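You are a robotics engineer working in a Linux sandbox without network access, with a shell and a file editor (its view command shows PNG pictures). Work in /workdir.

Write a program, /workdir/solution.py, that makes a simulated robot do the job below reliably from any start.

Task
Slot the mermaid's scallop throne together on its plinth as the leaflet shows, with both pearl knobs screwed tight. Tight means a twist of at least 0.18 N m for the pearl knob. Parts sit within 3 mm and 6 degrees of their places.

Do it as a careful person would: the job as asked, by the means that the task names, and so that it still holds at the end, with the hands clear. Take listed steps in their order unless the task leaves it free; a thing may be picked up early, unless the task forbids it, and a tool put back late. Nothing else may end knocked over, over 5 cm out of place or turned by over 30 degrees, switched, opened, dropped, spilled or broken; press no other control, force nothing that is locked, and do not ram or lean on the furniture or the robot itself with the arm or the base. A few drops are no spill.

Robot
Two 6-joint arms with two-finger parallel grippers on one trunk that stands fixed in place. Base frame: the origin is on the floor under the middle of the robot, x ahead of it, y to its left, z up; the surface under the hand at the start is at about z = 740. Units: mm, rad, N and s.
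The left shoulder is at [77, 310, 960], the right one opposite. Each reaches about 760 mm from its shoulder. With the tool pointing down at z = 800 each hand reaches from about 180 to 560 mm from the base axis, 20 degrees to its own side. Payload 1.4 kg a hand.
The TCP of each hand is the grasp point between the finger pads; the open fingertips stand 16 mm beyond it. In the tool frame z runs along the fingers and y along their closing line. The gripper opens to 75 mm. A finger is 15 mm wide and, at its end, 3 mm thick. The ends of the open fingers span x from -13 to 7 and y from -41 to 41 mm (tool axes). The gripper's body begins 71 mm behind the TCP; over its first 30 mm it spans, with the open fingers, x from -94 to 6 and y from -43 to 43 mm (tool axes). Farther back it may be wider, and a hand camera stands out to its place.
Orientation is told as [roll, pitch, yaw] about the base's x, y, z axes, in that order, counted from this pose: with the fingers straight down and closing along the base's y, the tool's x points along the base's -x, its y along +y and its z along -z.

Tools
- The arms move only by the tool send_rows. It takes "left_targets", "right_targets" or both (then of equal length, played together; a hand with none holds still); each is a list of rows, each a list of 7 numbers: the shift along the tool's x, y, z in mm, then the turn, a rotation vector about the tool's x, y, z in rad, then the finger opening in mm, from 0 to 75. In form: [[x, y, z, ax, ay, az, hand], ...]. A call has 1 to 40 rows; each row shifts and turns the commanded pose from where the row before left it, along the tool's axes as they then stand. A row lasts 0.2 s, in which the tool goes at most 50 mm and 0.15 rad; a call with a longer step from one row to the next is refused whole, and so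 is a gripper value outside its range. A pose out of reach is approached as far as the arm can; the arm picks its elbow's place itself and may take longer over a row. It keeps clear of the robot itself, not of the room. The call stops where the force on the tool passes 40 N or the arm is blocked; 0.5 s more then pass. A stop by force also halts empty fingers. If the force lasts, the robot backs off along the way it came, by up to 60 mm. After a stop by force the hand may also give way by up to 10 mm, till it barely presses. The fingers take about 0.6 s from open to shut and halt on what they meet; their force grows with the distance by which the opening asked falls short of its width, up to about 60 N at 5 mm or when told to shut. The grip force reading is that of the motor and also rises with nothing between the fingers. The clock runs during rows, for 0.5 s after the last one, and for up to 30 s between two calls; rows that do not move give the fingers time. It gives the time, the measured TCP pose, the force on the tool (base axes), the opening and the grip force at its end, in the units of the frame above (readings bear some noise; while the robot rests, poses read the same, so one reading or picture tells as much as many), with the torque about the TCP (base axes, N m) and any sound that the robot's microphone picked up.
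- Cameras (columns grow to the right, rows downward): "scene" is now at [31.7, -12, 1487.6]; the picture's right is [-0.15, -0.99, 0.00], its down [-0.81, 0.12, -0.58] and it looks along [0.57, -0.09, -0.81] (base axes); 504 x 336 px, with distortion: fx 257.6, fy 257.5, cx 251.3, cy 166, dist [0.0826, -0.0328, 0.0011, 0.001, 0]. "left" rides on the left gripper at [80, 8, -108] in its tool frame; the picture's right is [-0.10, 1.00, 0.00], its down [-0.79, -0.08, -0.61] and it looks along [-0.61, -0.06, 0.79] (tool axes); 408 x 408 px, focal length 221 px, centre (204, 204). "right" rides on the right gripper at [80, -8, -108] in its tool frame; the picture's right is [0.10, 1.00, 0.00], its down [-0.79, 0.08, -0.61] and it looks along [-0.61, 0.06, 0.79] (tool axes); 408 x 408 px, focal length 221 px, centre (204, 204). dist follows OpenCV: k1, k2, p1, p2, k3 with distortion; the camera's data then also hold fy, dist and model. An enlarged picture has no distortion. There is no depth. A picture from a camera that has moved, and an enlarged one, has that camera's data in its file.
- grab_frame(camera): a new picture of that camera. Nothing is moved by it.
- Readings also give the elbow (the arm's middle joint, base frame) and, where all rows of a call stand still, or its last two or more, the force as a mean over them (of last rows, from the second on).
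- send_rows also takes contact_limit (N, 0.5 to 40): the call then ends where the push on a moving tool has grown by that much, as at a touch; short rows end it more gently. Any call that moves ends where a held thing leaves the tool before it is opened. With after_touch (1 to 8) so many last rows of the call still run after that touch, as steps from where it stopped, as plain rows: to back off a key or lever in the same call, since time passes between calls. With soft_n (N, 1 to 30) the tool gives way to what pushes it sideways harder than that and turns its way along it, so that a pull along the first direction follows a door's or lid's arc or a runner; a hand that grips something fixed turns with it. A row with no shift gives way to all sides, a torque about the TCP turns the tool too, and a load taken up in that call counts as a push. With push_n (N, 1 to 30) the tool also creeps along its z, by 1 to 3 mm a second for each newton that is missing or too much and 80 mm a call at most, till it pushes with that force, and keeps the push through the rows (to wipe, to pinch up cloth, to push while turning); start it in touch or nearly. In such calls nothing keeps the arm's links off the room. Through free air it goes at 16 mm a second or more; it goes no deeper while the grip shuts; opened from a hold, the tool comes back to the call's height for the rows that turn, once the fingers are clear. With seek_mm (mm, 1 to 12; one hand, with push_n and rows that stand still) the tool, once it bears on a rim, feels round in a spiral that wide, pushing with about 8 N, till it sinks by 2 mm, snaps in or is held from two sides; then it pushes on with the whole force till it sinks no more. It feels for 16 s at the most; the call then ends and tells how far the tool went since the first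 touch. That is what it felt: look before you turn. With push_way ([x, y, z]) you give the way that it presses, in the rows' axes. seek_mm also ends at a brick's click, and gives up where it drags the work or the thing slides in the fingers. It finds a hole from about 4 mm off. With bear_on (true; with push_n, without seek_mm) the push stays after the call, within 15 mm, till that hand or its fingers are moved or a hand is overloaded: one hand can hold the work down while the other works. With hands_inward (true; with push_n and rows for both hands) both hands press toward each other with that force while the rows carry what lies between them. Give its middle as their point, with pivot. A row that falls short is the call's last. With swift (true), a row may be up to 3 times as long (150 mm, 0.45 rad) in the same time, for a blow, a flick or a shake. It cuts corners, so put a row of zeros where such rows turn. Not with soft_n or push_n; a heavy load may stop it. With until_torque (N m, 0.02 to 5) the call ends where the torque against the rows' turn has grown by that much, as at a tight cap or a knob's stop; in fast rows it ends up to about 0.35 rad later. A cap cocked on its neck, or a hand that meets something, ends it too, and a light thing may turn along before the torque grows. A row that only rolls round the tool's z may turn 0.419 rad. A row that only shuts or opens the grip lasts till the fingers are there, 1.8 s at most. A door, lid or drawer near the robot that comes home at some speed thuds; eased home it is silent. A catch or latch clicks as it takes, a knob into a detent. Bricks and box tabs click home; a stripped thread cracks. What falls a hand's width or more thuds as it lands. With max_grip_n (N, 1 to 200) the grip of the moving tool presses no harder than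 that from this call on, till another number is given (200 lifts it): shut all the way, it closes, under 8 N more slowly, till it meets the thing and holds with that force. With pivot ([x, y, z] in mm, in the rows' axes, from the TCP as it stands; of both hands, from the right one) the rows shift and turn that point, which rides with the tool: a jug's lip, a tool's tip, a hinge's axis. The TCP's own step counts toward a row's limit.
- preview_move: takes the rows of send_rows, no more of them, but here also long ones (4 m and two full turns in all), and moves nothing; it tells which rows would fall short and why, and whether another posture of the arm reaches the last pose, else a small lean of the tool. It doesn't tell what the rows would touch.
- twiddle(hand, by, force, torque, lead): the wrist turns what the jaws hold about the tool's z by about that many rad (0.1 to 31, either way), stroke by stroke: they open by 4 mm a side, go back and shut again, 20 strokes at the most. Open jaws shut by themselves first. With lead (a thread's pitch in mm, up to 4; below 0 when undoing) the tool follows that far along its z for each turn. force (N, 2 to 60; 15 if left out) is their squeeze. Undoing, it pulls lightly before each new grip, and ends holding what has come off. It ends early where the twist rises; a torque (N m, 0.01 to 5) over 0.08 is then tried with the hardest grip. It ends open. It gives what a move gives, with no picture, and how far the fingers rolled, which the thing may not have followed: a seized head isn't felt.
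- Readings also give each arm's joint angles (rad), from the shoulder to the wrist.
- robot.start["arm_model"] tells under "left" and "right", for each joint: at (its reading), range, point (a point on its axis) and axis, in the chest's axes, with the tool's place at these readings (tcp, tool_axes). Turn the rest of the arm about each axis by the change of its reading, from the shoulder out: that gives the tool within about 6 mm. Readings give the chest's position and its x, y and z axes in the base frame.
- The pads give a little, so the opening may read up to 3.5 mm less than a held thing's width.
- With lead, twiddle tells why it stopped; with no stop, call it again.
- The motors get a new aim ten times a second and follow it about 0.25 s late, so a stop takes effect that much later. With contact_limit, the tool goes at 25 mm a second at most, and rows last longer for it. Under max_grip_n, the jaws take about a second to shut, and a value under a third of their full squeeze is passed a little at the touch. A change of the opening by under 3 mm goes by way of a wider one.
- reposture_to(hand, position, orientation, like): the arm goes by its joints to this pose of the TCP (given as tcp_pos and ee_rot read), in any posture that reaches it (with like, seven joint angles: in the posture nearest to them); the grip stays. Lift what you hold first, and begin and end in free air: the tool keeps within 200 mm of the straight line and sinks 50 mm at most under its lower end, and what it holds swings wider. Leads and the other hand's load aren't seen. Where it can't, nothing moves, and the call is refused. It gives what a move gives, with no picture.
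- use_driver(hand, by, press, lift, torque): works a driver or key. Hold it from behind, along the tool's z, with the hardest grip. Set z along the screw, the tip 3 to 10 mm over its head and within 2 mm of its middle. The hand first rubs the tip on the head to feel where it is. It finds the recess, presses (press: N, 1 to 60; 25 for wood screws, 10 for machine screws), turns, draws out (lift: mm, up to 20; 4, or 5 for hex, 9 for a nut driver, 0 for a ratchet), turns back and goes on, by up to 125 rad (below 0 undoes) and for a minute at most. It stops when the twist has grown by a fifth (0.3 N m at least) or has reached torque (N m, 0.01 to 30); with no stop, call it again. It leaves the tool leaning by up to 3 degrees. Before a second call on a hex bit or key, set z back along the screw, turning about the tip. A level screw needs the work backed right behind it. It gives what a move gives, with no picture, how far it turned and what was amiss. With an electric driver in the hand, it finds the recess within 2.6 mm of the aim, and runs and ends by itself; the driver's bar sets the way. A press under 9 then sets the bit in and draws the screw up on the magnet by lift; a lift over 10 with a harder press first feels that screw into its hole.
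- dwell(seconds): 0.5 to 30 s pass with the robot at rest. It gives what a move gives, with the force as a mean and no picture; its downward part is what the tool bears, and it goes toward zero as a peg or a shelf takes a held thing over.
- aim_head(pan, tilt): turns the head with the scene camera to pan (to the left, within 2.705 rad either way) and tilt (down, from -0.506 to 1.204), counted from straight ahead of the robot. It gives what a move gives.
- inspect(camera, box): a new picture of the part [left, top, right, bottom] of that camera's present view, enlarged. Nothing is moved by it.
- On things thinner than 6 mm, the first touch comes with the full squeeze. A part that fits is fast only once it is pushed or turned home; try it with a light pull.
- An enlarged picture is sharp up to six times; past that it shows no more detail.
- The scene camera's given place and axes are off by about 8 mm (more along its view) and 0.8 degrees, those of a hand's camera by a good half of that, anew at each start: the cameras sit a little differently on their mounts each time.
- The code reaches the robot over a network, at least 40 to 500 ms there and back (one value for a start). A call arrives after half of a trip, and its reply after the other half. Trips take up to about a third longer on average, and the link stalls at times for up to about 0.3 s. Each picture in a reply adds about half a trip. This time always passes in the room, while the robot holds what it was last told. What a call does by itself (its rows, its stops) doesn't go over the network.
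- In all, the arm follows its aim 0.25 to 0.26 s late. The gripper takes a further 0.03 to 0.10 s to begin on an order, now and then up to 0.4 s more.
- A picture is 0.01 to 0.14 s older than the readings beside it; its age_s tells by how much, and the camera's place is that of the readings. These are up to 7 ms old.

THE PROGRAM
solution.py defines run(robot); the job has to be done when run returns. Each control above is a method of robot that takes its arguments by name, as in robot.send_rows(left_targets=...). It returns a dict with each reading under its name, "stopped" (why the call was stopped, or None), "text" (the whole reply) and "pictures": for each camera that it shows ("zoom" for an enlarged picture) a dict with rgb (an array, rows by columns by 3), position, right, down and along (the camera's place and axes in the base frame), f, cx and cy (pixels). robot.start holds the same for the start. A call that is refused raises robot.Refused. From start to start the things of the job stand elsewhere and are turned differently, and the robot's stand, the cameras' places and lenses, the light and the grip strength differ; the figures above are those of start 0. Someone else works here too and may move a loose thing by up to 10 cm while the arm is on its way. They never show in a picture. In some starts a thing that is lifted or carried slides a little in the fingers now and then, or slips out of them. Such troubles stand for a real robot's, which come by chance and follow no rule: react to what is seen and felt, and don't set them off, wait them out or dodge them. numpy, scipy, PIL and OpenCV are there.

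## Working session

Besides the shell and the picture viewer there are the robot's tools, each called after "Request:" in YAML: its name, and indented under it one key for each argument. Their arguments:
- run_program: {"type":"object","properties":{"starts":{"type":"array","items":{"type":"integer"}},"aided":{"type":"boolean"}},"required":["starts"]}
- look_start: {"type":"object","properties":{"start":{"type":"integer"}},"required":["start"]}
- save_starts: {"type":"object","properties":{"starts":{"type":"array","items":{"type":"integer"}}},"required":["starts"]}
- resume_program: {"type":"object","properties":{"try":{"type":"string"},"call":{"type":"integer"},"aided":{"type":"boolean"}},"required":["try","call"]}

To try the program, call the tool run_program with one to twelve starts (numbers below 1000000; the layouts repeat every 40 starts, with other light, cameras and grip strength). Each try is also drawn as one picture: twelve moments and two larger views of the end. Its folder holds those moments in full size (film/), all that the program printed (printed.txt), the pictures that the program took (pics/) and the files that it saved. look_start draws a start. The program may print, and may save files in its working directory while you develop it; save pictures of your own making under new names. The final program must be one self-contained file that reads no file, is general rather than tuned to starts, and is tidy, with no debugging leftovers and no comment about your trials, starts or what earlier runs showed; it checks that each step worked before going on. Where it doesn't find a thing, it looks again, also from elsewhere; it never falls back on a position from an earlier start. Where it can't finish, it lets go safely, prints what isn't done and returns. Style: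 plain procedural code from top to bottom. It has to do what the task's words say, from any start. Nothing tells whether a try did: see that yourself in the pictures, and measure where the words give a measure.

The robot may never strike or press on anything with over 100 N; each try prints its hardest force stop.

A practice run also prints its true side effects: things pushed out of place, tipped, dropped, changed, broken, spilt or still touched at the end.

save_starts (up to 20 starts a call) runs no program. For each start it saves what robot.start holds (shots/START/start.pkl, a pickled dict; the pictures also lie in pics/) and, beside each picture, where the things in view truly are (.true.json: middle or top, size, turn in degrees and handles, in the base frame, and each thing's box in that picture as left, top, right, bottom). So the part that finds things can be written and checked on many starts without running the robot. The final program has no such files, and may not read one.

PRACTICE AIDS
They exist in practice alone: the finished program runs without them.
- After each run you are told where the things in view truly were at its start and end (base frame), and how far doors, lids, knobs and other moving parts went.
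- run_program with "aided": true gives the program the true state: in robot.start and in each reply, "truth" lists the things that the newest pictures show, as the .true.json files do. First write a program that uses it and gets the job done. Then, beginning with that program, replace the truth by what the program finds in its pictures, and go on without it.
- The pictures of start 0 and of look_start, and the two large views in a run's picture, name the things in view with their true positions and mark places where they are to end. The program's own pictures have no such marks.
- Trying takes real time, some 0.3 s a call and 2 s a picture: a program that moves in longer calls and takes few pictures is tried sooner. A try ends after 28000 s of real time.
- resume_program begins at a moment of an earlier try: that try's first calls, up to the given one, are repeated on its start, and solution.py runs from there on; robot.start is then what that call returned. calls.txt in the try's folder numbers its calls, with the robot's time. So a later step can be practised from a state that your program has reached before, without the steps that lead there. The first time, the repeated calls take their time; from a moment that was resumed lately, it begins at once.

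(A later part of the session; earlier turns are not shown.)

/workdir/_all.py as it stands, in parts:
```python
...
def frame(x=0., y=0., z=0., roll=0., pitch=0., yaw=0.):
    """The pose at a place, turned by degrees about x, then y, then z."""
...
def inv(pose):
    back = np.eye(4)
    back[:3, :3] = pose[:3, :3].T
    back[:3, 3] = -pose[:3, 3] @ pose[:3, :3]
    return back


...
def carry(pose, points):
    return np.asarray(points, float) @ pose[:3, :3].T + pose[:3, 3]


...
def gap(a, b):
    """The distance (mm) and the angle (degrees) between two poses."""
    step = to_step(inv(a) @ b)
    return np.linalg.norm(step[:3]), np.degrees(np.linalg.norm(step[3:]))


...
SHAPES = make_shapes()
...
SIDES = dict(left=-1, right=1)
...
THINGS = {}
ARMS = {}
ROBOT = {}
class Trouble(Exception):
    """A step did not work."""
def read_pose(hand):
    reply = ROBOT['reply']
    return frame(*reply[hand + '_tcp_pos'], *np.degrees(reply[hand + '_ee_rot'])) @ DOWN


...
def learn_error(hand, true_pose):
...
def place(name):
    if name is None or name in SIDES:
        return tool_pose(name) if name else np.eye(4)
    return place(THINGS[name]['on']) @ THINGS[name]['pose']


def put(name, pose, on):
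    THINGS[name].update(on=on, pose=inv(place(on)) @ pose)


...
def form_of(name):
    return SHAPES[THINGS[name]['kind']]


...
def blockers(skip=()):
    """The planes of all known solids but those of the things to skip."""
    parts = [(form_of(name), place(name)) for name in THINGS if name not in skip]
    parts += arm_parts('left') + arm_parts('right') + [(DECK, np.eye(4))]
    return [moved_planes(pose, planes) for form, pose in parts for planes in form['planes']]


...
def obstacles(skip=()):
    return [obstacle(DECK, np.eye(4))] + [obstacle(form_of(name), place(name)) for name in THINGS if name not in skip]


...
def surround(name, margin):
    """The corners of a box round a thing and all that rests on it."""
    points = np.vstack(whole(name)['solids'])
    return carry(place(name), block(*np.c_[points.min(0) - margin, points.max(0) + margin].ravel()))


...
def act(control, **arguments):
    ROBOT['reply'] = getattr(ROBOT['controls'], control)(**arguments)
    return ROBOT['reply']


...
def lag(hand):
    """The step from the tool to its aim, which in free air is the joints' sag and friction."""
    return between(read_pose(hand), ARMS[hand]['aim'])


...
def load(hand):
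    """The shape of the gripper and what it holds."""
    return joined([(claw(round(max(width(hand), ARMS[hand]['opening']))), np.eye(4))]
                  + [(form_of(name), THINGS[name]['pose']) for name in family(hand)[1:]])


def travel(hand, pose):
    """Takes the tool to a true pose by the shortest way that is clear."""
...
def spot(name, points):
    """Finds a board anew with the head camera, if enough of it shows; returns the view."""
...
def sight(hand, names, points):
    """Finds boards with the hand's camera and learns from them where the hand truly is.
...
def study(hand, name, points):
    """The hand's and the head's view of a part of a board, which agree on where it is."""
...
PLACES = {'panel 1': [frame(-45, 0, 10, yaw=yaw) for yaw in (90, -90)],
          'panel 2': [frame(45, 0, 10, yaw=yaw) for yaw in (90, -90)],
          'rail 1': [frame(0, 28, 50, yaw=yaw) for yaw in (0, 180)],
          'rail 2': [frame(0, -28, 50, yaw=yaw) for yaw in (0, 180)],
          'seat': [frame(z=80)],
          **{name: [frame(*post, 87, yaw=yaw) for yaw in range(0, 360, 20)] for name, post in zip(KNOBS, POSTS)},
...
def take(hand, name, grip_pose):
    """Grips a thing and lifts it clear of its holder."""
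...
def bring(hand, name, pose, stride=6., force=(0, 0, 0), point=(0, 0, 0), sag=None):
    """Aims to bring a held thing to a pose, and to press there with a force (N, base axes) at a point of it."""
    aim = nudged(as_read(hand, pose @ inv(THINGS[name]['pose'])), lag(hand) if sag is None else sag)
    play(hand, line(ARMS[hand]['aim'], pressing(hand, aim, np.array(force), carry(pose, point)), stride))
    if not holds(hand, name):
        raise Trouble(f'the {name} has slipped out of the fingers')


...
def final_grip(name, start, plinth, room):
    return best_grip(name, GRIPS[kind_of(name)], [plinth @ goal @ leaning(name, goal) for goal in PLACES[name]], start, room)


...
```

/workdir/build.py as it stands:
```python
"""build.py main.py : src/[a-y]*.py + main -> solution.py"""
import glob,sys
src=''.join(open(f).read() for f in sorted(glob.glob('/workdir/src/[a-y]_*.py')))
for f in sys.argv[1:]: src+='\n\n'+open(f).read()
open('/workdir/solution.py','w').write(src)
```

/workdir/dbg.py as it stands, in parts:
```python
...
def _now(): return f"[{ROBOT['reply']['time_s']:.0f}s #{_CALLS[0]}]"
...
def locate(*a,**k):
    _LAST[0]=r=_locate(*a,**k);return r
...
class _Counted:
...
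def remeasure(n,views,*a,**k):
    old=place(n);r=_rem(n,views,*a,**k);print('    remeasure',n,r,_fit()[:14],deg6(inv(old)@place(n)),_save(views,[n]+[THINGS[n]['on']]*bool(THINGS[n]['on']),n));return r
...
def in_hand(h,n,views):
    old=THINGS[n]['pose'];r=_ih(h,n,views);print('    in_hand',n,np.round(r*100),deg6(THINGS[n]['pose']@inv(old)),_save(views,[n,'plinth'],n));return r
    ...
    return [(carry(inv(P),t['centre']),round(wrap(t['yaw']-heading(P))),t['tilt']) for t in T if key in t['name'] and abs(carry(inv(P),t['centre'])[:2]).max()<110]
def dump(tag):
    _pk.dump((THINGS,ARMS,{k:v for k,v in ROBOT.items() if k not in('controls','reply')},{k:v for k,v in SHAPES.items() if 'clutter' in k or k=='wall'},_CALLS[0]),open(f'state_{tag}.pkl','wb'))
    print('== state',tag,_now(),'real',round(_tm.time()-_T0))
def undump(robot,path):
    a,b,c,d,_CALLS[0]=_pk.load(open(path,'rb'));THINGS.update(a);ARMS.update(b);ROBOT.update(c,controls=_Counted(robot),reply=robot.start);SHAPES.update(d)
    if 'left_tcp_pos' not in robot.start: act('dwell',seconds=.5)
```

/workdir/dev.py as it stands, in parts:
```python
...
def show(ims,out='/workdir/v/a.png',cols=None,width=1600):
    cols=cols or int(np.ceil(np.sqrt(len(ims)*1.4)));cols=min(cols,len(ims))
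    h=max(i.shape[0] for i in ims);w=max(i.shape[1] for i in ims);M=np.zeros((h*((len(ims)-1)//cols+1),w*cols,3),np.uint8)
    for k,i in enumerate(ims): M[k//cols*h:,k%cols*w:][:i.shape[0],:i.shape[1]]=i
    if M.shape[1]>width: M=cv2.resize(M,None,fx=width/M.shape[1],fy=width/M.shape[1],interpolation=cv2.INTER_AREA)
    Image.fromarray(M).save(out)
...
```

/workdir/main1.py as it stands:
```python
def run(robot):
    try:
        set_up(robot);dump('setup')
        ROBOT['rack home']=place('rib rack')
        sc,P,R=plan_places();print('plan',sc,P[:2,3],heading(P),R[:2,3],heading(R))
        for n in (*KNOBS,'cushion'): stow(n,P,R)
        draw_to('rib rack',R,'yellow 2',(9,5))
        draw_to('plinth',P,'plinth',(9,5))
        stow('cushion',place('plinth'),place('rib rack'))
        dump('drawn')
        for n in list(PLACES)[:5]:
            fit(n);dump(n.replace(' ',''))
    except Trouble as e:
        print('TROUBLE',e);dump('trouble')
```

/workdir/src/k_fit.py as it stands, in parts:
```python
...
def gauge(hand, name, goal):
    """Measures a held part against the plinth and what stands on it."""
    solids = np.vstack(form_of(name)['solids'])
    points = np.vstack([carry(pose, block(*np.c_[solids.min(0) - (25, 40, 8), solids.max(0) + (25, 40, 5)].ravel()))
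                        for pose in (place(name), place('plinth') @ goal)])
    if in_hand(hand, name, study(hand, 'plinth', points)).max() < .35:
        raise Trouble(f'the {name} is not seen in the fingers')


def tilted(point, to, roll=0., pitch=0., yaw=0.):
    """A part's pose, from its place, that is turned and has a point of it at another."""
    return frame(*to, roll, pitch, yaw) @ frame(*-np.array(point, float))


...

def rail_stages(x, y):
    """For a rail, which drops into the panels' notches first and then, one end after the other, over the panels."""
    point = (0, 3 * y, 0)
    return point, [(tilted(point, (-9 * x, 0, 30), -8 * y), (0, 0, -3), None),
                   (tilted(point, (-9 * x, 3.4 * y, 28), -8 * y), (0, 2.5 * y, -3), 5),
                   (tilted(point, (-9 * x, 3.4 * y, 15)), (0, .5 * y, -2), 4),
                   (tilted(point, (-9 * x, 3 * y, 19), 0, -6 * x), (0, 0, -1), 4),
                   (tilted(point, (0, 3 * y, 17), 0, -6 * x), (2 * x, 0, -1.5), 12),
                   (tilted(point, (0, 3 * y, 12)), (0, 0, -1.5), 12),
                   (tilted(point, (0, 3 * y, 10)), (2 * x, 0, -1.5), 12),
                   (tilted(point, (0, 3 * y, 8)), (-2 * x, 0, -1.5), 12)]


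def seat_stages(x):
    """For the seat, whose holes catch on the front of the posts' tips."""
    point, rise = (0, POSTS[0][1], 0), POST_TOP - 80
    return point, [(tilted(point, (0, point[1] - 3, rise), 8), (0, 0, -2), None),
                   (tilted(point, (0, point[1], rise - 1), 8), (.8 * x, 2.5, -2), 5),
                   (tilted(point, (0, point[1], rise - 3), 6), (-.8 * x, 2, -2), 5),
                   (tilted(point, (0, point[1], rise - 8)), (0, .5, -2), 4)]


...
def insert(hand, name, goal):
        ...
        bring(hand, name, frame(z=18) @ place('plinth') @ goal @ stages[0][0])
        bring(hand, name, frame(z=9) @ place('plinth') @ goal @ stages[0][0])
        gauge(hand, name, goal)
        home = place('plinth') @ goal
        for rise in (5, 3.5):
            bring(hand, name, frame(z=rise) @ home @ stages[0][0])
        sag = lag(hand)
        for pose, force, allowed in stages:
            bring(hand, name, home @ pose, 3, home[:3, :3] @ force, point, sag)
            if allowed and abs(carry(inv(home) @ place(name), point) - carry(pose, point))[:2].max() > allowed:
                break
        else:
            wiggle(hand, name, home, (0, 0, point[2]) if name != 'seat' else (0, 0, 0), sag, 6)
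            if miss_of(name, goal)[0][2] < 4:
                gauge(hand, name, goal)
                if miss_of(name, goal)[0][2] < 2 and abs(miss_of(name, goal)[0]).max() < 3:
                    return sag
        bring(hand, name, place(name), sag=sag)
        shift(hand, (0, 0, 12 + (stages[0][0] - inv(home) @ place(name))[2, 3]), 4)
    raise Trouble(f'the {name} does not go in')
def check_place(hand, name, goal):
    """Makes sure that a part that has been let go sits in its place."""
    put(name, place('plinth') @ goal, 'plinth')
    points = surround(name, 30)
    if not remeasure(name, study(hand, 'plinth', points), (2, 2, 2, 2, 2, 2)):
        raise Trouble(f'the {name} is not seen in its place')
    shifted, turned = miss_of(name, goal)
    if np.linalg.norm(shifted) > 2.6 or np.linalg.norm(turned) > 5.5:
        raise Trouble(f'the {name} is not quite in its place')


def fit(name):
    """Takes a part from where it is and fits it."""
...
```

```bash
cd /workdir && cat runs/016_start1/printed.txt | cut -c1-150 | sed -n 135,215p; grep -n "" runs/016_start1/calls.txt | sed -n '165,175p' | cut -c1-120; grep -h "== state\|TROUBLE" runs/016_*/printed.txt
```

```text
    sight right True share [69] sd [0.1 0.1 0.1 0.1 0.1 0. ] err [  8.7 -17.8  -2.4] [-1.9  1.9  2.5] 
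    remeasure panel 2 True share [76 94]  [-0.1  0.1 -0.1  0.2  0.2 -0.1] o19
PLACED [302s #167] panel 2 [-0.1  0.1 -0.1] [ 0.2  0.2 -0.1] [(array([-44.6,  -0.5,  45. ]), 90, 0), (array([45.5,  0.2, 45. ]), 90, 0)]
== state panel2 [302s #167] real 401
TAKE [302s #167] rail 1 right tilt 0 reach [108.3]
    travel [310s #168] right [-0.1 -1.  -0.6  0.2  0.1 -0.3]
    spot plate rack share [93]  [ 432.2 -414.3] -88.4
    sight right True share [88] sd [0.  0.1 0.1 0.1 0.1 0. ] err [ 7.5 -1.1 -1.5] [2.4 1.9 2.9] 
    remeasure rail 1 True share [84 92]  [-0.1  0.4  0.   0.9  0.1  0.1] o20
   at grip [314s #173] [-0.5  0.3 -0.2 -0.2 -0.1  0.2]
   taken [317s #175] width 5.2
    travel [329s #177] right [-0.2 -0.1 -4.  -0.1 -0.1  0.4]
    spot plinth share [86]  [364.  -26.5] -70.9
    sight right True share [79] sd [0.1 0.1 0.1 0.1 0.1 0. ] err [ 11.3 -18.5  -5.3] [-3.   1.5  2.5] 
    in_hand rail 1 [83.  0.] [ 0.8 -0.1  0.5 -0.2  0.2 -0.2] o21
   gauged [329s #179] [ 9.1 -1.8 65.5] [-7.5  0.2 -0.2]
     bring 180 F [0. 0. 0.] want [ 9.  -3.  48.4] miss [ 1.3 -0.4 -0.3] ang [-7.9 -0.  -0. ] lag [ 0.6 -1.4 -3.8]
     bring 181 F [0. 0. 0.] want [ 9.  -3.  39.4] miss [-0.5  1.2 -4. ] ang [-7.9  0.2  0.2] lag [ 1.5 -0.7  0.3]
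    spot plinth share [83]  [364.1 -26.5] -70.8
    sight right True share [74] sd [0.1 0.1 0.1 0.1 0.1 0. ] err [ 11.2 -18.8  -5.9] [-3.   1.6  2.6] 
    in_hand rail 1 [80.  0.] [ 0.1 -0.  -0.1 -0.2  0.1  0.2] o22
   gauged [332s #183] [ 8.4 -1.8 34.8] [-7.7  0.3  0. ]
     bring 184 F [0. 0. 0.] want [ 9.  -3.  35.4] miss [-1.   0.1  0. ] ang [-7.7  0.   0.1] lag [1.1 0.3 0.3]
     bring 185 F [0. 0. 0.] want [ 9.  -3.  33.9] miss [ 0.6 -0.  -0.4] ang [-8.1 -0.1  0.1] lag [ 1.4 -0.3  0.7]
     bring 186 F [ 0.  0. -3.] want [ 9. -0. 30.] miss [ 0.4  3.7 -4.7] ang [-7.4 -0.1 -0. ] lag [-1.6 -1.7 -4.4]
     bring 187 F [ 0.   2.5 -3. ] want [ 9.   3.4 28. ] miss [-0.4  8.3 -6.6] ang [-6.3 -0.  -0.1] lag [-14.1  -9.5  -7.3]
     bring 188 F [0. 0. 0.] want [ 8.6  8.7 21.7] miss [-0.7 -2.5  0.8] ang [-6.7 -0.1 -0.2] lag [-1.  -0.3 -0.2]
     bring 190 F [0. 0. 0.] want [-9.  -3.  48.4] miss [3.2 0.4 0.6] ang [-7.7 -0.1 -0. ] lag [ 2.5 -1.   3.2]
     bring 191 F [0. 0. 0.] want [-9.  -3.  39.4] miss [1.2 1.2 2. ] ang [-8.1 -0.1 -0.1] lag [ 4.1 -1.8  1.3]
    spot plinth share [87]  [364.2 -26.5] -71.0
    sight right True share [78] sd [0.1 0.1 0.1 0.1 0.1 0. ] err [  9.9 -17.3  -5.7] [-2.9  1.6  2.7] 
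    in_hand rail 1 [80.  0.] [-0.  -0.  -0.  -0.1 -0.  -0.1] o23
   gauged [344s #193] [-6.2 -1.1 41.7] [-8.  -0.1  0.2]
     bring 194 F [0. 0. 0.] want [-9.  -3.  35.4] miss [-0.4 -0.7  3.3] ang [-8.3 -0.2  0.3] lag [ 3.4 -1.4 -2.1]
     bring 195 F [0. 0. 0.] want [-9.  -3.  33.9] miss [-0.2 -0.7 -0.9] ang [-8.1  0.1  0.1] lag [ 2.7 -1.5 -1.2]
     bring 196 F [ 0.  0. -3.] want [-9.  0. 30.] miss [-0.5  1.1 -1.7] ang [-7.6 -0.  -0.1] lag [-2.9 -2.9 -9.1]
     bring 197 F [ 0.   2.5 -3. ] want [-9.   3.4 28. ] miss [-1.5  8.3 -7.7] ang [-5.9  0.2 -0.3] lag [-13.7  -9.9  -7.8]
     bring 198 F [0. 0. 0.] want [-10.5   8.7  20.6] miss [-0.  -3.5 -0.1] ang [-6.8  0.2 -0.5] lag [-0.2 -2.4 -1.2]
     bring 200 F [0. 0. 0.] want [ 9.  -3.  48.4] miss [ 0.  -0.1  4.2] ang [-8.2 -0.7 -0.3] lag [ 1.3  1.6 -0.4]
     bring 201 F [0. 0. 0.] want [ 9.  -3.  39.4] miss [ 0.6 -0.3  3.2] ang [-8.   0.1  0.1] lag [ 1.3  0.9 -3.6]
    spot plinth share [85]  [364.  -26.5] -70.8
    sight right True share [74] sd [0.1 0.1 0.1 0.1 0.1 0. ] err [ 11.8 -18.8  -5.6] [-3.   1.6  2.7] 
    in_hand rail 1 [81.  0.] [-0.1  0.   0.2 -0.  -0.1 -0. ] o24
   gauged [357s #203] [ 7.9 -4.6 42.5] [-8.  0. -0.]
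     bring 204 F [0. 0. 0.] want [ 9.  -3.  35.4] miss [ 0.3 -0.4  0.5] ang [-8.  -0.1  0. ] lag [ 1.   0.6 -4.1]
     bring 205 F [0. 0. 0.] want [ 9.  -3.  33.9] miss [ 0.4 -0.6 -0.1] ang [-8.  -0.1  0. ] lag [ 0.6  0.  -4. ]
     bring 206 F [ 0.  0. -3.] want [ 9. -0. 30.] miss [ 1.1  3.4 -7.4] ang [-7.5 -0.   0.1] lag [-2.4 -2.3 -6.4]
     bring 207 F [ 0.   2.5 -3. ] want [ 9.   3.4 28. ] miss [ 1.4  2.5 -7.5] ang [-7.2 -0.3  0.1] lag [-19.2 -12.4 -11.1]
     bring 208 F [-0.   0.5 -2. ] want [ 9.   3.4 15. ] miss [ 0.8  0.8 -0.9] ang [-0.4  0.4 -0.1] lag [-4.3 -3.  -9.9]
     bring 209 F [ 0.  0. -1.] want [ 9.  3. 19.] miss [ 1.6  1.3 -0.7] ang [0.  5.4 0.3] lag [ 0.9 -0.5 -6.6]
     bring 210 F [-2.   0.  -1.5] want [-0.  3. 17.] miss [-1.   0.   1.9] ang [-0.3  6.5 -0.1] lag [  0.6 -11.5  -9.8]
     bring 211 F [ 0.   0.  -1.5] want [-0.  3. 12.] miss [ 2.7 -0.2  2. ] ang [-0.1  0.1 -0.1] lag [ -0.8  -2.9 -10.5]
     bring 212 F [-2.   0.  -1.5] want [-0.  3. 10.] miss [-1.5 -0.2  4.5] ang [-0.2  0.5  0. ] lag [ -0.2 -12.1 -13. ]
     bring 213 F [ 2.  -0.  -1.5] want [-0.  3.  8.] miss [4.9 0.2 5.7] ang [-0.3 -0.4  0.4] lag [ -1.7   8.5 -13.8]
     wiggled [ 0.4 -0.5 12.2] [-0.6 -0.1 -0. ]
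     bring 215 F [0. 0. 0.] want [ 0.4 -0.5 12.2] miss [-0.7 -0.7  2.2] ang [-1.   0.1 -0. ] lag [-0.   0.4 -6.2]
     bring 217 F [0. 0. 0.] want [-9.  -3.  48.4] miss [ 0.9 -0.1  1.5] ang [-7.8 -0.3 -0.2] lag [0.9 0.3 2.3]
     bring 218 F [0. 0. 0.] want [-9.  -3.  39.4] miss [ 1.  -0.2  3.2] ang [-8.3 -0.6  0. ] lag [ 1.1 -0.3 -1. ]
    spot plinth share [79]  [364.2 -26.6] -71.0
    sight right True share [74] sd [0.1 0.1 0.1 0.1 0.1 0. ] err [ 10.8 -18.8  -5.3] [-2.8  1.4  2.3] 
    in_hand rail 1 [80.  0.] [ 0.1 -0.  -0.1 -0.1  0.1 -0. ] o25
   gauged [385s #220] [-7.9 -2.4 43.2] [-8.5 -0.5 -0.2]
     bring 221 F [0. 0. 0.] want [-9.  -3.  35.4] miss [-0.3  0.4  2.7] ang [-8.6 -0.1 -0.1] lag [ 1.6  0.2 -3.8]
     bring 222 F [0. 0. 0.] want [-9.  -3.  33.9] miss [-1.1  1.2 -1.4] ang [-7.8  0.4  0.2] lag [ 2.4  1.4 -2.3]
     bring 223 F [ 0.  0. -3.] want [-9. -0. 30.] miss [ 1.8  3.6 -6.1] ang [-7.1 -0.5  0.2] lag [-0.4 -1.1 -5.8]
     bring 224 F [-0.   2.5 -3. ] want [-9.   3.4 28. ] miss [ 0.3  7.2 -7.6] ang [-5.7 -0.  -0.2] lag [-14.4  -8.8  -9.1]
     bring 225 F [0. 0. 0.] want [-8.7  7.7 20.7] miss [-0.  -3.1 -0.4] ang [-6.1  0.1 -0.3] lag [-0.3  0.4 -1.9]
     bring 227 F [0. 0. 0.] want [ 9.  -3.  48.4] miss [ 1.8 -0.9  5.8] ang [-8.  -0.7  0.2] lag [ 0.2  0.7 -1.3]
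     bring 228 F [0. 0. 0.] want [ 9.  -3.  39.4] miss [ 1.4 -1.3  3. ] ang [-8.3 -0.3 -0.2] lag [-0.4 -0.9 -4.3]
    spot plinth share [84]  [364.2 -26.5] -70.9
    sight right True share [75] sd [0.1 0.1 0.1 0.1 0.1 0. ] err [ 12.  -18.7  -5.7] [-3.   1.6  2.6] 
    in_hand rail 1 [82.  0.] [-0.  -0.1  0.1 -0.1 -0.  -0.1] o26
   gauged [397s #230] [10.6 -4.9 42. ] [-7.9 -0.3  0.2]
     bring 231 F [0. 0. 0.] want [ 9.  -3.  35.4] miss [-2.   0.4 -2.5] ang [-7.9  0.3 -0.3] lag [-0.7  0.9 -1.7]
     bring 232 F [0. 0. 0.] want [ 9.  -3.  33.9] miss [-0.2  1.  -1.1] ang [-7.9  0.1  0.1] lag [ 0.2  1.4 -0.6]
     bring 233 F [ 0.  0. -3.] want [ 9.  0. 30.] miss [ 1.   3.7 -4.8] ang [-7.1 -0.1  0.2] lag [-2.8 -0.7 -5.7]
     bring 234 F [-0.   2.5 -3. ] want [ 9.   3.4 28. ] miss [ 0.6  8.2 -6.4] ang [-6.1  0.1 -0.1] lag [-15.1  -8.9  -8.9]
     bring 235 F [0. 0. 0.] want [ 9.6  8.6 21.9] miss [ 1.1 -3.1  0.6] ang [-7.  0.  0.] lag [-1.9 -0.5 -1.3]
     bring 237 F [0. 0. 0.] want [-9.  -3.  48.4] miss [2.7 1.5 0.8] ang [-7.6  0.1 -0.1] lag [2.6 0.  2.6]
     bring 238 F [0. 0. 0.] want [-9.  -3.  39.4] miss [-0.7  0.1  3.1] ang [-8.3 -0.4 -0.3] lag [ 2.5  1.  -0.6]
    spot plinth share [87]  [364.2 -26.5] -71.0
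165:165 301.8 s send_rows
166:166 301.9 s inspect
167:167 302.3 s inspect
168:168 309.5 s send_rows
169:169 309.6 s inspect
170:170 310.0 s inspect
171:171 311.6 s send_rows
172:172 312.4 s send_rows
173:173 313.8 s send_rows
174:174 314.9 s send_rows
175:175 316.9 s send_rows
== state setup [32s #13] real 53
== state drawn [224s #123] real 279
== state panel1 [278s #153] real 351
== state panel2 [326s #181] real 423
TROUBLE the rail 1 does not go in
== state trouble [480s #275] real 707
== state setup [31s #13] real 51
== state drawn [199s #105] real 256
== state panel1 [254s #138] real 330
== state panel2 [302s #167] real 401
TROUBLE the rail 1 does not go in
== state trouble [435s #253] real 653
== state setup [32s #13] real 52
== state drawn [173s #88] real 231
== state panel1 [230s #118] real 302
TROUBLE no hand can fit the panel 2
== state trouble [230s #118] real 302
== state setup [32s #13] real 53
== state drawn [202s #100] real 273
== state panel1 [257s #128] real 341
== state panel2 [310s #157] real 414
TROUBLE the rail 1 does not go in
== state trouble [445s #242] real 672
```

```bash
cd /workdir && python3 - <<'E'
import re
s=open('src/k_fit.py').read()
a=s.index('def rail_stages');b=s.index('def seat_stages')
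s=s[:a]+'''def rail_stages(x, y):
    """For a rail, which drops into the panels' notches and is then slid to and fro till its own notches catch."""
    point = (0, 3 * y, 0)
    return point, [(tilted(point, (-2 * x, 0, 30), -8 * y), (0, 0, -3), None),
                   (tilted(point, (-2 * x, 3.4 * y, 29), -8 * y), (0, 2 * y, -3), 12),
                   (tilted(point, (-2 * x, 3 * y, 15)), (0, 0, -2), 6),
                   *[(tilted(point, (5 * way, 3 * y, 13)), (3 * way, 0, -4), None) for way in (x, -x, x, -x)],
                   (tilted(point, (0, 3 * y, 4)), (0, 0, -2), 8)]


'''+s[b:]
s=s.replace('''            bring(hand, name, home @ pose, 3, home[:3, :3] @ force, point, sag)
            if allowed and abs(carry(inv(home) @ place(name), point) - carry(pose, point))[:2].max() > allowed:
                break
''','''            if carry(inv(home) @ place(name), point)[2] > carry(pose, point)[2] - 3:
                bring(hand, name, home @ pose, 3, home[:3, :3] @ force, point, sag)
                x, y, z = carry(inv(home) @ place(name), point) - carry(pose, point)
                if allowed and max(abs(x), abs(y), z - 1) > allowed:
                    break
''')
open('src/k_fit.py','w').write(s)
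d=open('dbg.py').read()
d=d.replace("_N=[0];","""import builtins as _bi, glob as _gl
_LOG=open('log.txt','w',buffering=1)
def print(*a):
    _bi.print(*a,file=_LOG)
    if str(a[0]).startswith(('TROUBLE','==','DONE')): _bi.print(*a)
_N=[0];""",1)
a=d.index('def dump(tag)')
d=d[:a]+'''def dump(tag):
    _pk.dump((THINGS,ARMS,{k:v for k,v in ROBOT.items() if k not in('controls','reply')},{k:v for k,v in SHAPES.items() if 'clutter' in k or k=='wall'},_CALLS[0]),open(f'state_{tag}.pkl','wb'))
    print('== state',tag,_now(),'real',round(_tm.time()-_T0))
def undump(robot):
    """finds the saved state that belongs to this moment"""
    ROBOT.update(controls=_Counted(robot),reply=robot.start)
    if 'left_tcp_pos' not in robot.start: act('dwell',seconds=.5)
    t=ROBOT['reply']['time_s'];best=None
    for f in sorted(_gl.glob('/workdir/runs/*/state_*.pkl')):
        try:
            st=_pk.load(open(f,'rb'));ts={int(l.split()[0]):float(l.split()[1]) for l in open(f.rsplit('/',1)[0]+'/calls.txt') if l[0].isdigit()}[st[4]]
        except Exception: continue
        d=abs(t-ts)+sum(gap(st[1][h]['aim'],read_pose(h))[0] for h in SIDES)/10
        if not best or d<best[0]: best=d,f,st
    a,b,c,d,n=best[2];_CALLS[0]+=n;THINGS.update(a);ARMS.update(b);ROBOT.update(c);SHAPES.update(d)
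    print('== resumed',best[1][14:],round(best[0],1))
'''
open('dbg.py','w').write(d)
open('main2.py','w').write('''def run(robot):
    try:
        undump(robot)
        for n in list(PLACES)[:5]:
            if THINGS[n]['on']!='plinth':
                fit(n);dump(n.replace(' ',''))
    except Trouble as e:
        print('TROUBLE',e);dump('trouble')
''')
E
python3 build.py dbg.py main2.py; head -3 runs/016_start1/calls.txt; ls runs/016_start1 | head -20
```

```text
1 2.5 s send_rows
2 6.0 s send_rows
3 7.1 s aim_head
calls.txt
film
film.png
o001_0.jpg
o002_0.jpg
o003_0.jpg
o003_1.jpg
o004_0.jpg
o005_0.jpg
o005_1.jpg
o006_0.jpg
o007_0.jpg
o008_0.jpg
o009_0.jpg
o010_0.jpg
o010_1.jpg
o011_0.jpg
o011_1.jpg
o012_0.jpg
o012_1.jpg
```

Request:
resume_program:
  try: "016_start1"
  call: 167
  aided: true

```text
start 1: the program ran to its end; ended at 438 s after 77 calls; force stops 0; side effects: th seat is still touched; picture: runs/017_start1/film.png
truly, at the start (base frame, mm): throne plinth middle [476.0, -107.0, 789.0], turned -104.0 degrees; teal side panel middle [445.0, -404.0, 783.0], turned -89.0 degrees; blue cross rail middle [361.0, -406.0, 763.0], turned -89.0 degrees; teal side panel middle [487.0, -403.0, 783.0], turned -89.0 degrees; blue cross rail middle [403.0, -405.0, 763.0], turned -89.0 degrees; throne seat middle [436.0, -265.0, 751.0], turned -9.0 degrees; pink shell rib middle [545.0, 290.0, 808.0], turned -99.0 degrees; yellow shell rib middle [568.0, 167.0, 803.0], turned -99.0 degrees; yellow shell rib middle [443.0, 187.0, 803.0], turned -99.0 degrees; orange shell rib middle [500.0, 275.0, 792.0], turned -99.0 degrees; orange shell rib middle [583.0, 262.0, 792.0], turned -99.0 degrees; purple shell rib middle [526.0,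 173.0, 780.0], turned -99.0 degrees; purple shell rib middle [459.0, 285.0, 780.0], turned -99.0 degrees; red velvet cushion middle [556.0, 55.0, 749.0], turned -13.0 degrees; pearl knob middle [328.0, -7.0, 752.0], turned 26.0 degrees; pearl knob middle [400.0, 29.0, 752.0], turned -121.0 degrees
truly, at the end (base frame, mm): throne plinth middle [359.0, -19.0, 789.0], turned -72.0 degrees; teal side panel middle [345.0, 24.0, 785.0], turned 18.0 degrees; teal side panel middle [372.0, -62.0, 785.0], turned 18.0 degrees; throne seat middle [351.0, -22.0, 886.0], turned -72.0 degrees; pink shell rib middle [474.0, 286.0, 808.0], turned -100.0 degrees; yellow shell rib middle [498.0, 162.0, 803.0], turned -100.0 degrees; yellow shell rib middle [370.0, 185.0, 803.0], turned -100.0 degrees; orange shell rib middle [432.0, 272.0, 792.0], turned -100.0 degrees; orange shell rib middle [515.0, 257.0, 792.0], turned -100.0 degrees; purple shell rib middle [456.0, 169.0, 780.0], turned -100.0 degrees; purple shell rib middle [392.0, 283.0, 780.0], turned -100.0 degrees; red velvet cushion middle [447.0, -151.0, 749.0], turned -42.0 degrees; pearl knob middle [250.0, -326.0, 752.0], turned -5.0 degrees; pearl knob middle [271.0, -230.0, 752.0], turned -151.0 degrees; rib rack middle [443.0, 216.0, 751.0], turned -100.0 degrees; throne leaflet middle [716.0, -147.0, 873.0], turned -99.0 degrees
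== resumed 016_start1/state_panel2.pkl 2.4
== state rail1 [355s #198] real 346
== state rail2 [416s #231] real 414
TROUBLE the right camera does not find the plinth
== state trouble [437s #244] real 435
```

```bash
cd /workdir && cut -c1-150 runs/017_start1/log.txt | grep -v "spot\|travel" | sed -n '8,100p'; grep -n "" runs/017_start1/calls.txt | sed -n '165,170p;240,246p'
```

```text
    in_hand rail 1 [82.  0.] [ 0.2 -0.2  0.7 -0.2 -0.  -0.1] o2
   gauged [327s #179] [ 5.5 -2.8 64.8] [-7.7 -0.2  0.7]
     bring 180 F [0. 0. 0.] want [ 2.  -3.  48.4] miss [ 0.6  1.2 -3. ] ang [-7.7  0.1  0.3] lag [ 1.4 -1.  -0.9]
     bring 181 F [0. 0. 0.] want [ 2.  -3.  39.4] miss [ 0.8 -0.1  1. ] ang [-8.  -0.1 -0. ] lag [ 1.6 -1.7 -1.9]
    sight right True share [71] sd [0.1 0.1 0.1 0.1 0.1 0. ] err [ 10.4 -17.5  -5.8] [-2.9  1.6  2.8] 
    in_hand rail 1 [78.  0.] [-0.  -0.  -0.  -0.2 -0.   0.1] o3
   gauged [331s #183] [ 4.9 -2.4 40.2] [-7.7 -0.   0.3]
     bring 184 F [0. 0. 0.] want [ 2.  -3.  35.4] miss [ 0.6  1.7 -2.2] ang [-7.8  0.3  0.1] lag [ 3.3 -2.   0.3]
     bring 185 F [0. 0. 0.] want [ 2.  -3.  33.9] miss [-0.4  0.7 -0.5] ang [-7.8  0.3  0. ] lag [ 3.8 -1.6  0.9]
     bring 186 F [ 0.  0. -3.] want [ 2. -0. 30.] miss [-1.5  4.9 -6.1] ang [-6.8 -0.1  0. ] lag [ 1.1 -1.1 -2.6]
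     bring 187 F [ 0.  0. -2.] want [ 2.  3. 15.] miss [-1.9  1.1 -0.9] ang [ 0.1  0.1 -0.4] lag [ 1.3  0.1 -4.1]
     bring 188 F [-3. -0. -4.] want [-5.  3. 13.] miss [-2.3  2.   0.3] ang [ 0.3  0.4 -0.3] lag [  1.6 -19.5 -10.9]
     bring 189 F [ 3.  0. -4.] want [ 5.  3. 13.] miss [ 2.5  2.6 -9.6] ang [ 1.3 -1.5  0.1] lag [-2.7 16.1 -0.5]
     bring 190 F [ 0.  0. -2.] want [0. 3. 4.] miss [-1.4  1.1 -4.2] ang [ 0.3 -0.5  0. ] lag [ 1.2 -0.2 -0.8]
     wiggled [-1.3  1.1 -1.7] [ 0.2 -0.5 -0.3]
    sight right True share [57] sd [0.1 0.1 0.1 0.1 0.1 0. ] err [ 10.7 -15.5  -3.4] [-3.3  1.6  2.6] 
    in_hand rail 1 [76. 32.] [ 0.1  0.  -0.  -0.   0.1 -0.1] o4
   gauged [349s #193] [ 0.3 -0.4 -0.5] [ 0.3  0.3 -0.4]
     bring 194 F [0. 0. 0.] want [ 0.3 -0.4 -0.5] miss [-1.8 -1.   1.3] ang [ 0.   0.3 -0.4] lag [ 2.4 -0.1 -0.4]
    sight right True share [72] sd [0.1 0.1 0.1 0.1 0.1 0. ] err [ 10.6 -17.1  -4.7] [-2.4  1.7  2.7] 
    remeasure rail 1 True share [78 86]  [ 0.1  0.  -0.4  0.6  0.4 -0.1] o5
PLACED [355s #198] rail 1 [ 0.1  0.  -0.4] [ 0.6  0.4 -0.1] [(array([-0.5, 27.5, 65. ]), -180, 0)]
== state rail1 [355s #198] real 346
TAKE [355s #198] rail 2 right tilt 0 reach [101.7]
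    sight right True share [93] sd [0.1 0.  0.1 0.1 0.1 0. ] err [ 7.3 -2.7 -1.2] [2.2 2.2 2.7] 
    remeasure rail 2 True share [91 90]  [-0.1  0.4  0.   0.8  0.   0. ] o6
   at grip [372s #205] [ 0.2  0.4 -0.5  0.1 -0.2  0. ]
   taken [375s #207] width 5.2
    sight right True share [76] sd [0.1 0.1 0.1 0.1 0.1 0. ] err [ 12.4 -18.   -2.9] [-2.1  1.7  2.3] 
    in_hand rail 2 [78. 77.] [-1.1 -0.2  0.5 -0.4  0.3 -0.1] o7
   gauged [386s #211] [ 3.6  2.7 65.1] [ 8.2 -0.1 -0.2]
     bring 212 F [0. 0. 0.] want [ 2.   3.  48.4] miss [-0.   0.7 -1.3] ang [ 8.3  0.  -0.2] lag [ 1.4 -0.6 -2. ]
     bring 213 F [0. 0. 0.] want [ 2.   3.  39.4] miss [ 0.4 -0.5  1.3] ang [ 8.1 -0.1  0.3] lag [ 0.9 -1.  -3.3]
    sight right True share [74] sd [0.1 0.1 0.1 0.1 0.1 0. ] err [ 11.6 -17.3  -3.3] [-2.1  1.7  2.4] 
    in_hand rail 2 [78. 86.] [ 0.1 -0.1 -0.  -0.2  0.1 -0.1] o8
   gauged [389s #215] [ 3.3  2.5 40.3] [ 8.2 -0.2  0.5]
     bring 216 F [0. 0. 0.] want [ 2.   3.  35.4] miss [-1.   2.2 -4.1] ang [8.3 0.1 0.1] lag [2.6 0.5 0.9]
     bring 217 F [0. 0. 0.] want [ 2.   3.  33.9] miss [0.1 0.1 0.7] ang [ 8.1 -0.   0.1] lag [2.7 0.5 0.2]
     bring 218 F [ 0.  0. -3.] want [ 2.  0. 30.] miss [ 1.9 -0.9 -2.9] ang [ 7.7 -0.2  0.1] lag [ 0.6 -0.5 -4.3]
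     bring 219 F [-0. -2. -3.] want [ 2.  -3.4 29. ] miss [ 3.3 -6.1 -5.1] ang [ 6.9 -0.4  0.5] lag [10.   4.  -0.6]
     bring 220 F [ 0.  0. -2.] want [ 2. -3. 15.] miss [ 1.2  0.4 -0.1] ang [ 0.3 -0.1  0.2] lag [ 0.4 -1.2 -4.6]
     bring 221 F [-3.  0. -4.] want [-5. -3. 13.] miss [-1.6  1.2  0.7] ang [ 0.1  0.5 -0.1] lag [ -1.3 -18.8 -10. ]
     bring 222 F [ 3. -0. -4.] want [ 5. -3. 13.] miss [ 3.8  1.9 -7.1] ang [ 0.7 -1.  -0.1] lag [-2.4 16.5 -1.3]
     bring 223 F [ 0.  0. -2.] want [-0. -3.  4.] miss [ 1.9  1.5 -3.7] ang [ 0.1 -0.   0.1] lag [ 1.7 -1.6 -1. ]
     wiggled [ 1.6  1.7 -1.2] [ 0.3 -0.1  0. ]
    sight right True share [64] sd [0.1 0.1 0.1 0.1 0.1 0. ] err [ 13.  -19.4  -2.6] [-3.4  1.2  2.4] 
    in_hand rail 2 [76.  0.] [ 0.1  0.1 -0.1  0.1  0.   0.1] o9
   gauged [410s #226] [-0.8  0.   0.1] [ 0.2  0.8 -0.1]
     bring 227 F [0. 0. 0.] want [-0.8  0.   0.1] miss [-0.6 -0.5  1.2] ang [-0.   1.1 -0.1] lag [ 2.2  0.8 -1. ]
    sight right True share [66] sd [0.1 0.1 0.1 0.1 0.1 0. ] err [ 12.7 -18.   -3.9] [-2.8  1.7  2.4] 
    remeasure rail 2 True share [84 84]  [-0.6  0.4  0.3  0.9  0.6  0.1] o10
PLACED [416s #231] rail 2 [-0.6  0.4  0.3] [0.9 0.6 0.1] [(array([ 0.4, 27.2, 65. ]), -180, 0), (array([  0.2, -28.5,  65. ]), -180, 0)]
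== state rail2 [416s #231] real 414
TAKE [416s #231] seat right tilt 10 reach [63.3]
    sight right True share [96] sd [0.  0.  0.1 0.1 0.1 0. ] err [  8.3 -10.7   1.2] [0.4 2.2 2.7] 
   at grip [429s #239] [-0.5  0.5 -0.1 -0.1 -0.1 -0.1]
   taken [432s #241] width 21.7
    sight right False share [0] sd [30. 30. 30.  5.  5.  8.] err [  7.3 -17.3  -7.3] [-1.8  1.7  2.6] o11
  FAIL gauge the right camera does not find the plinth share [0] sd [30. 30. 30.  5.  5.  8.]
TROUBLE the right camera does not find the plinth
== state trouble [437s #244] real 435
165:165 300.1 s send_rows
166:166 300.2 s inspect
167:167 300.6 s inspect
168:168 307.2 s send_rows
169:169 307.3 s inspect
170:170 307.8 s inspect
240:240 430.4 s send_rows
241:241 432.4 s send_rows
242:242 437.3 s send_rows
243:243 437.4 s inspect
244:244 437.8 s inspect
```

```bash
cd /workdir && ls runs/017_start1/pics | tail -8; python3 - <<'E'
from dev import *
fs=sorted(glob.glob('runs/017_start1/pics/*.png'))[-2:]+sorted(glob.glob('runs/017_start1/film/*'))[-1:]
print(fs)
show([cv2.resize(np.array(Image.open(f).convert('RGB')),None,fx=1.2,fy=1.2) for f in fs],cols=3)
E
```

```text
270_zoom.json
270_zoom.png
271_zoom.json
271_zoom.png
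281_zoom.json
281_zoom.png
282_zoom.json
282_zoom.png
['runs/017_start1/pics/281_zoom.png', 'runs/017_start1/pics/282_zoom.png', 'runs/017_start1/film/11_438s.png']
```

View /workdir/v/a.png

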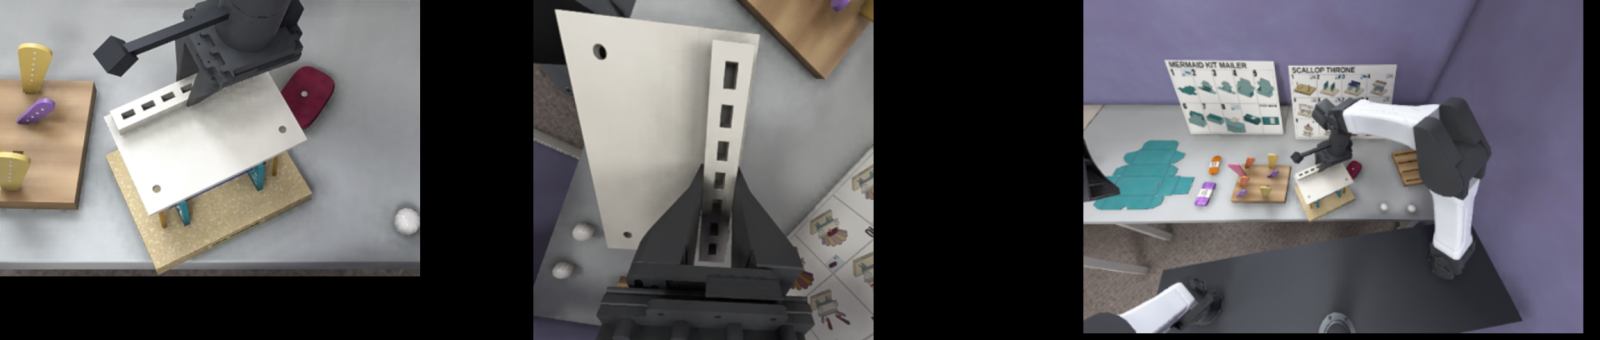

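```bash
cd /workdir && python3 - <<'E'
s=open('src/k_fit.py').read()
s=s.replace('''    if in_hand(hand, name, study(hand, 'plinth', points)).max() < .35:
        raise Trouble(f'the {name} is not seen in the fingers')
''','''    from_head = spot('plinth', points)
    from_hand, seen = sight(hand, ['plinth'], points)
    if in_hand(hand, name, [from_hand, from_head] if seen else [from_hand]).max() < .35:
        raise Trouble(f'the {name} is not seen in the fingers')
    if not seen:
        pose, shares, _ = locate([from_head], form_of(name), place(name), (2, 2, 1.5, .7, .7, .7), [blockers([name])], 8)
        if shares[0] < .4:
            raise Trouble(f'the {name} is not seen over the plinth')
        learn_error(hand, pose @ inv(THINGS[name]['pose']))
''')
s=s.replace('''    put(name, place('plinth') @ goal, 'plinth')
    points = surround(name, 30)
    if not remeasure(name, study(hand, 'plinth', points), (2, 2, 2, 2, 2, 2)):
        raise Trouble(f'the {name} is not seen in its place')
''','''    put(name, place('plinth') @ goal, None)
    points = surround(name, 30)
    from_head = spot('plinth', points)
    from_hand, seen = sight(hand, ['plinth'], points)
    put(name, place('plinth') @ goal, 'plinth')
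    if not remeasure(name, [from_hand, from_head] if seen else [from_head], (2, 2, 2, 2, 2, 2)):
        raise Trouble(f'the {name} is not seen in its place')
''')
open('src/k_fit.py','w').write(s)
open('main2.py','w').write('''def run(robot):
    try:
        undump(robot)
        for n in list(PLACES)[:5]:
            if THINGS[n]['on']!='plinth':
                fit(n);dump(n.replace(' ',''))
        name='knob 1'
        _, hand, grip_pose, goal = final_grip(name, place(name), place('plinth'), obstacles([name]))
        goal = inv(place('plinth')) @ goal
        take(hand, name, grip_pose)
        travel(hand, frame(z=38) @ place('plinth') @ goal @ inv(THINGS[name]['pose']))
        gauge(hand, name, goal)
        for rise in (26, 18):
            bring(hand, name, frame(z=rise) @ place('plinth') @ goal)
        gauge(hand, name, goal)
        dump('overpost')
        home = place('plinth') @ goal
        for rise in (14, 12.5):
            bring(hand, name, frame(z=rise) @ home)
        sag = lag(hand)
        print('joints',ROBOT['reply'][hand+'_joint angles'])
        bring(hand, name, frame(z=8) @ home, 3, (0, 0, -3), sag=sag)
        gauge(hand, name, goal)
        for a in (-30,-60,-90):
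            bring(hand, name, frame(z=8,yaw=0) @ home@frame(yaw=a), 3, (0, 0, -3), sag=sag)
        gauge(hand, name, goal)
        bring(hand, name, frame(z=10) @ home@frame(yaw=-90), 3, (0, 0, 4), sag=sag)
        gauge(hand, name, goal)
        dump('pulled')
    except Trouble as e:
        print('TROUBLE',e);dump('trouble')
''')
E
python3 build.py dbg.py main2.py
```

```text
(no output)
```

Request:
resume_program:
  try: "017_start1"
  call: 231
  aided: true

```text
start 1: the program ran to its end; ended at 497 s after 57 calls; force stops 0; side effects: th knob is still touched; picture: runs/018_start1/film.png
truly, at the start (base frame, mm): throne plinth middle [476.0, -107.0, 789.0], turned -104.0 degrees; teal side panel middle [445.0, -404.0, 783.0], turned -89.0 degrees; blue cross rail middle [361.0, -406.0, 763.0], turned -89.0 degrees; teal side panel middle [487.0, -403.0, 783.0], turned -89.0 degrees; blue cross rail middle [403.0, -405.0, 763.0], turned -89.0 degrees; throne seat middle [436.0, -265.0, 751.0], turned -9.0 degrees; pink shell rib middle [545.0, 290.0, 808.0], turned -99.0 degrees; yellow shell rib middle [568.0, 167.0, 803.0], turned -99.0 degrees; yellow shell rib middle [443.0, 187.0, 803.0], turned -99.0 degrees; orange shell rib middle [500.0, 275.0, 792.0], turned -99.0 degrees; orange shell rib middle [583.0, 262.0, 792.0], turned -99.0 degrees; purple shell rib middle [526.0, 173.0, 780.0], turned -99.0 degrees; purple shell rib middle [459.0, 285.0, 780.0], turned -99.0 degrees; red velvet cushion middle [556.0, 55.0, 749.0], turned -13.0 degrees; pearl knob middle [328.0, -7.0, 752.0], turned 26.0 degrees; pearl knob middle [400.0, 29.0, 752.0], turned -121.0 degrees
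truly, at the end (base frame, mm): throne plinth middle [359.0, -19.0, 789.0], turned -72.0 degrees; throne seat middle [359.0, -18.0, 831.0], turned -72.0 degrees; pink shell rib middle [474.0, 286.0, 808.0], turned -100.0 degrees; yellow shell rib middle [498.0, 162.0, 803.0], turned -100.0 degrees; yellow shell rib middle [370.0, 185.0, 803.0], turned -100.0 degrees; orange shell rib middle [432.0, 272.0, 792.0], turned -100.0 degrees; orange shell rib middle [515.0, 257.0, 792.0], turned -100.0 degrees; purple shell rib middle [456.0, 169.0, 780.0], turned -100.0 degrees; purple shell rib middle [392.0, 283.0, 780.0], turned -100.0 degrees; red velvet cushion middle [447.0, -151.0, 749.0], turned -42.0 degrees; pearl knob middle [250.0, -326.0, 752.0], turned -5.0 degrees; pearl knob middle [305.0, 34.0, 847.0], turned 95.0 degrees; rib rack middle [443.0, 216.0, 751.0], turned -100.0 degrees; tail fabric middle [434.0, 429.0, 748.0], turned -13.0 degrees; throne leaflet middle [716.0, -147.0, 873.0], turned -99.0 degrees
== resumed 017_start1/state_rail2.pkl 0.9
== state seat [457s #259] real 209
== state overpost [483s #275] real 251
== state pulled [496s #288] real 281
```

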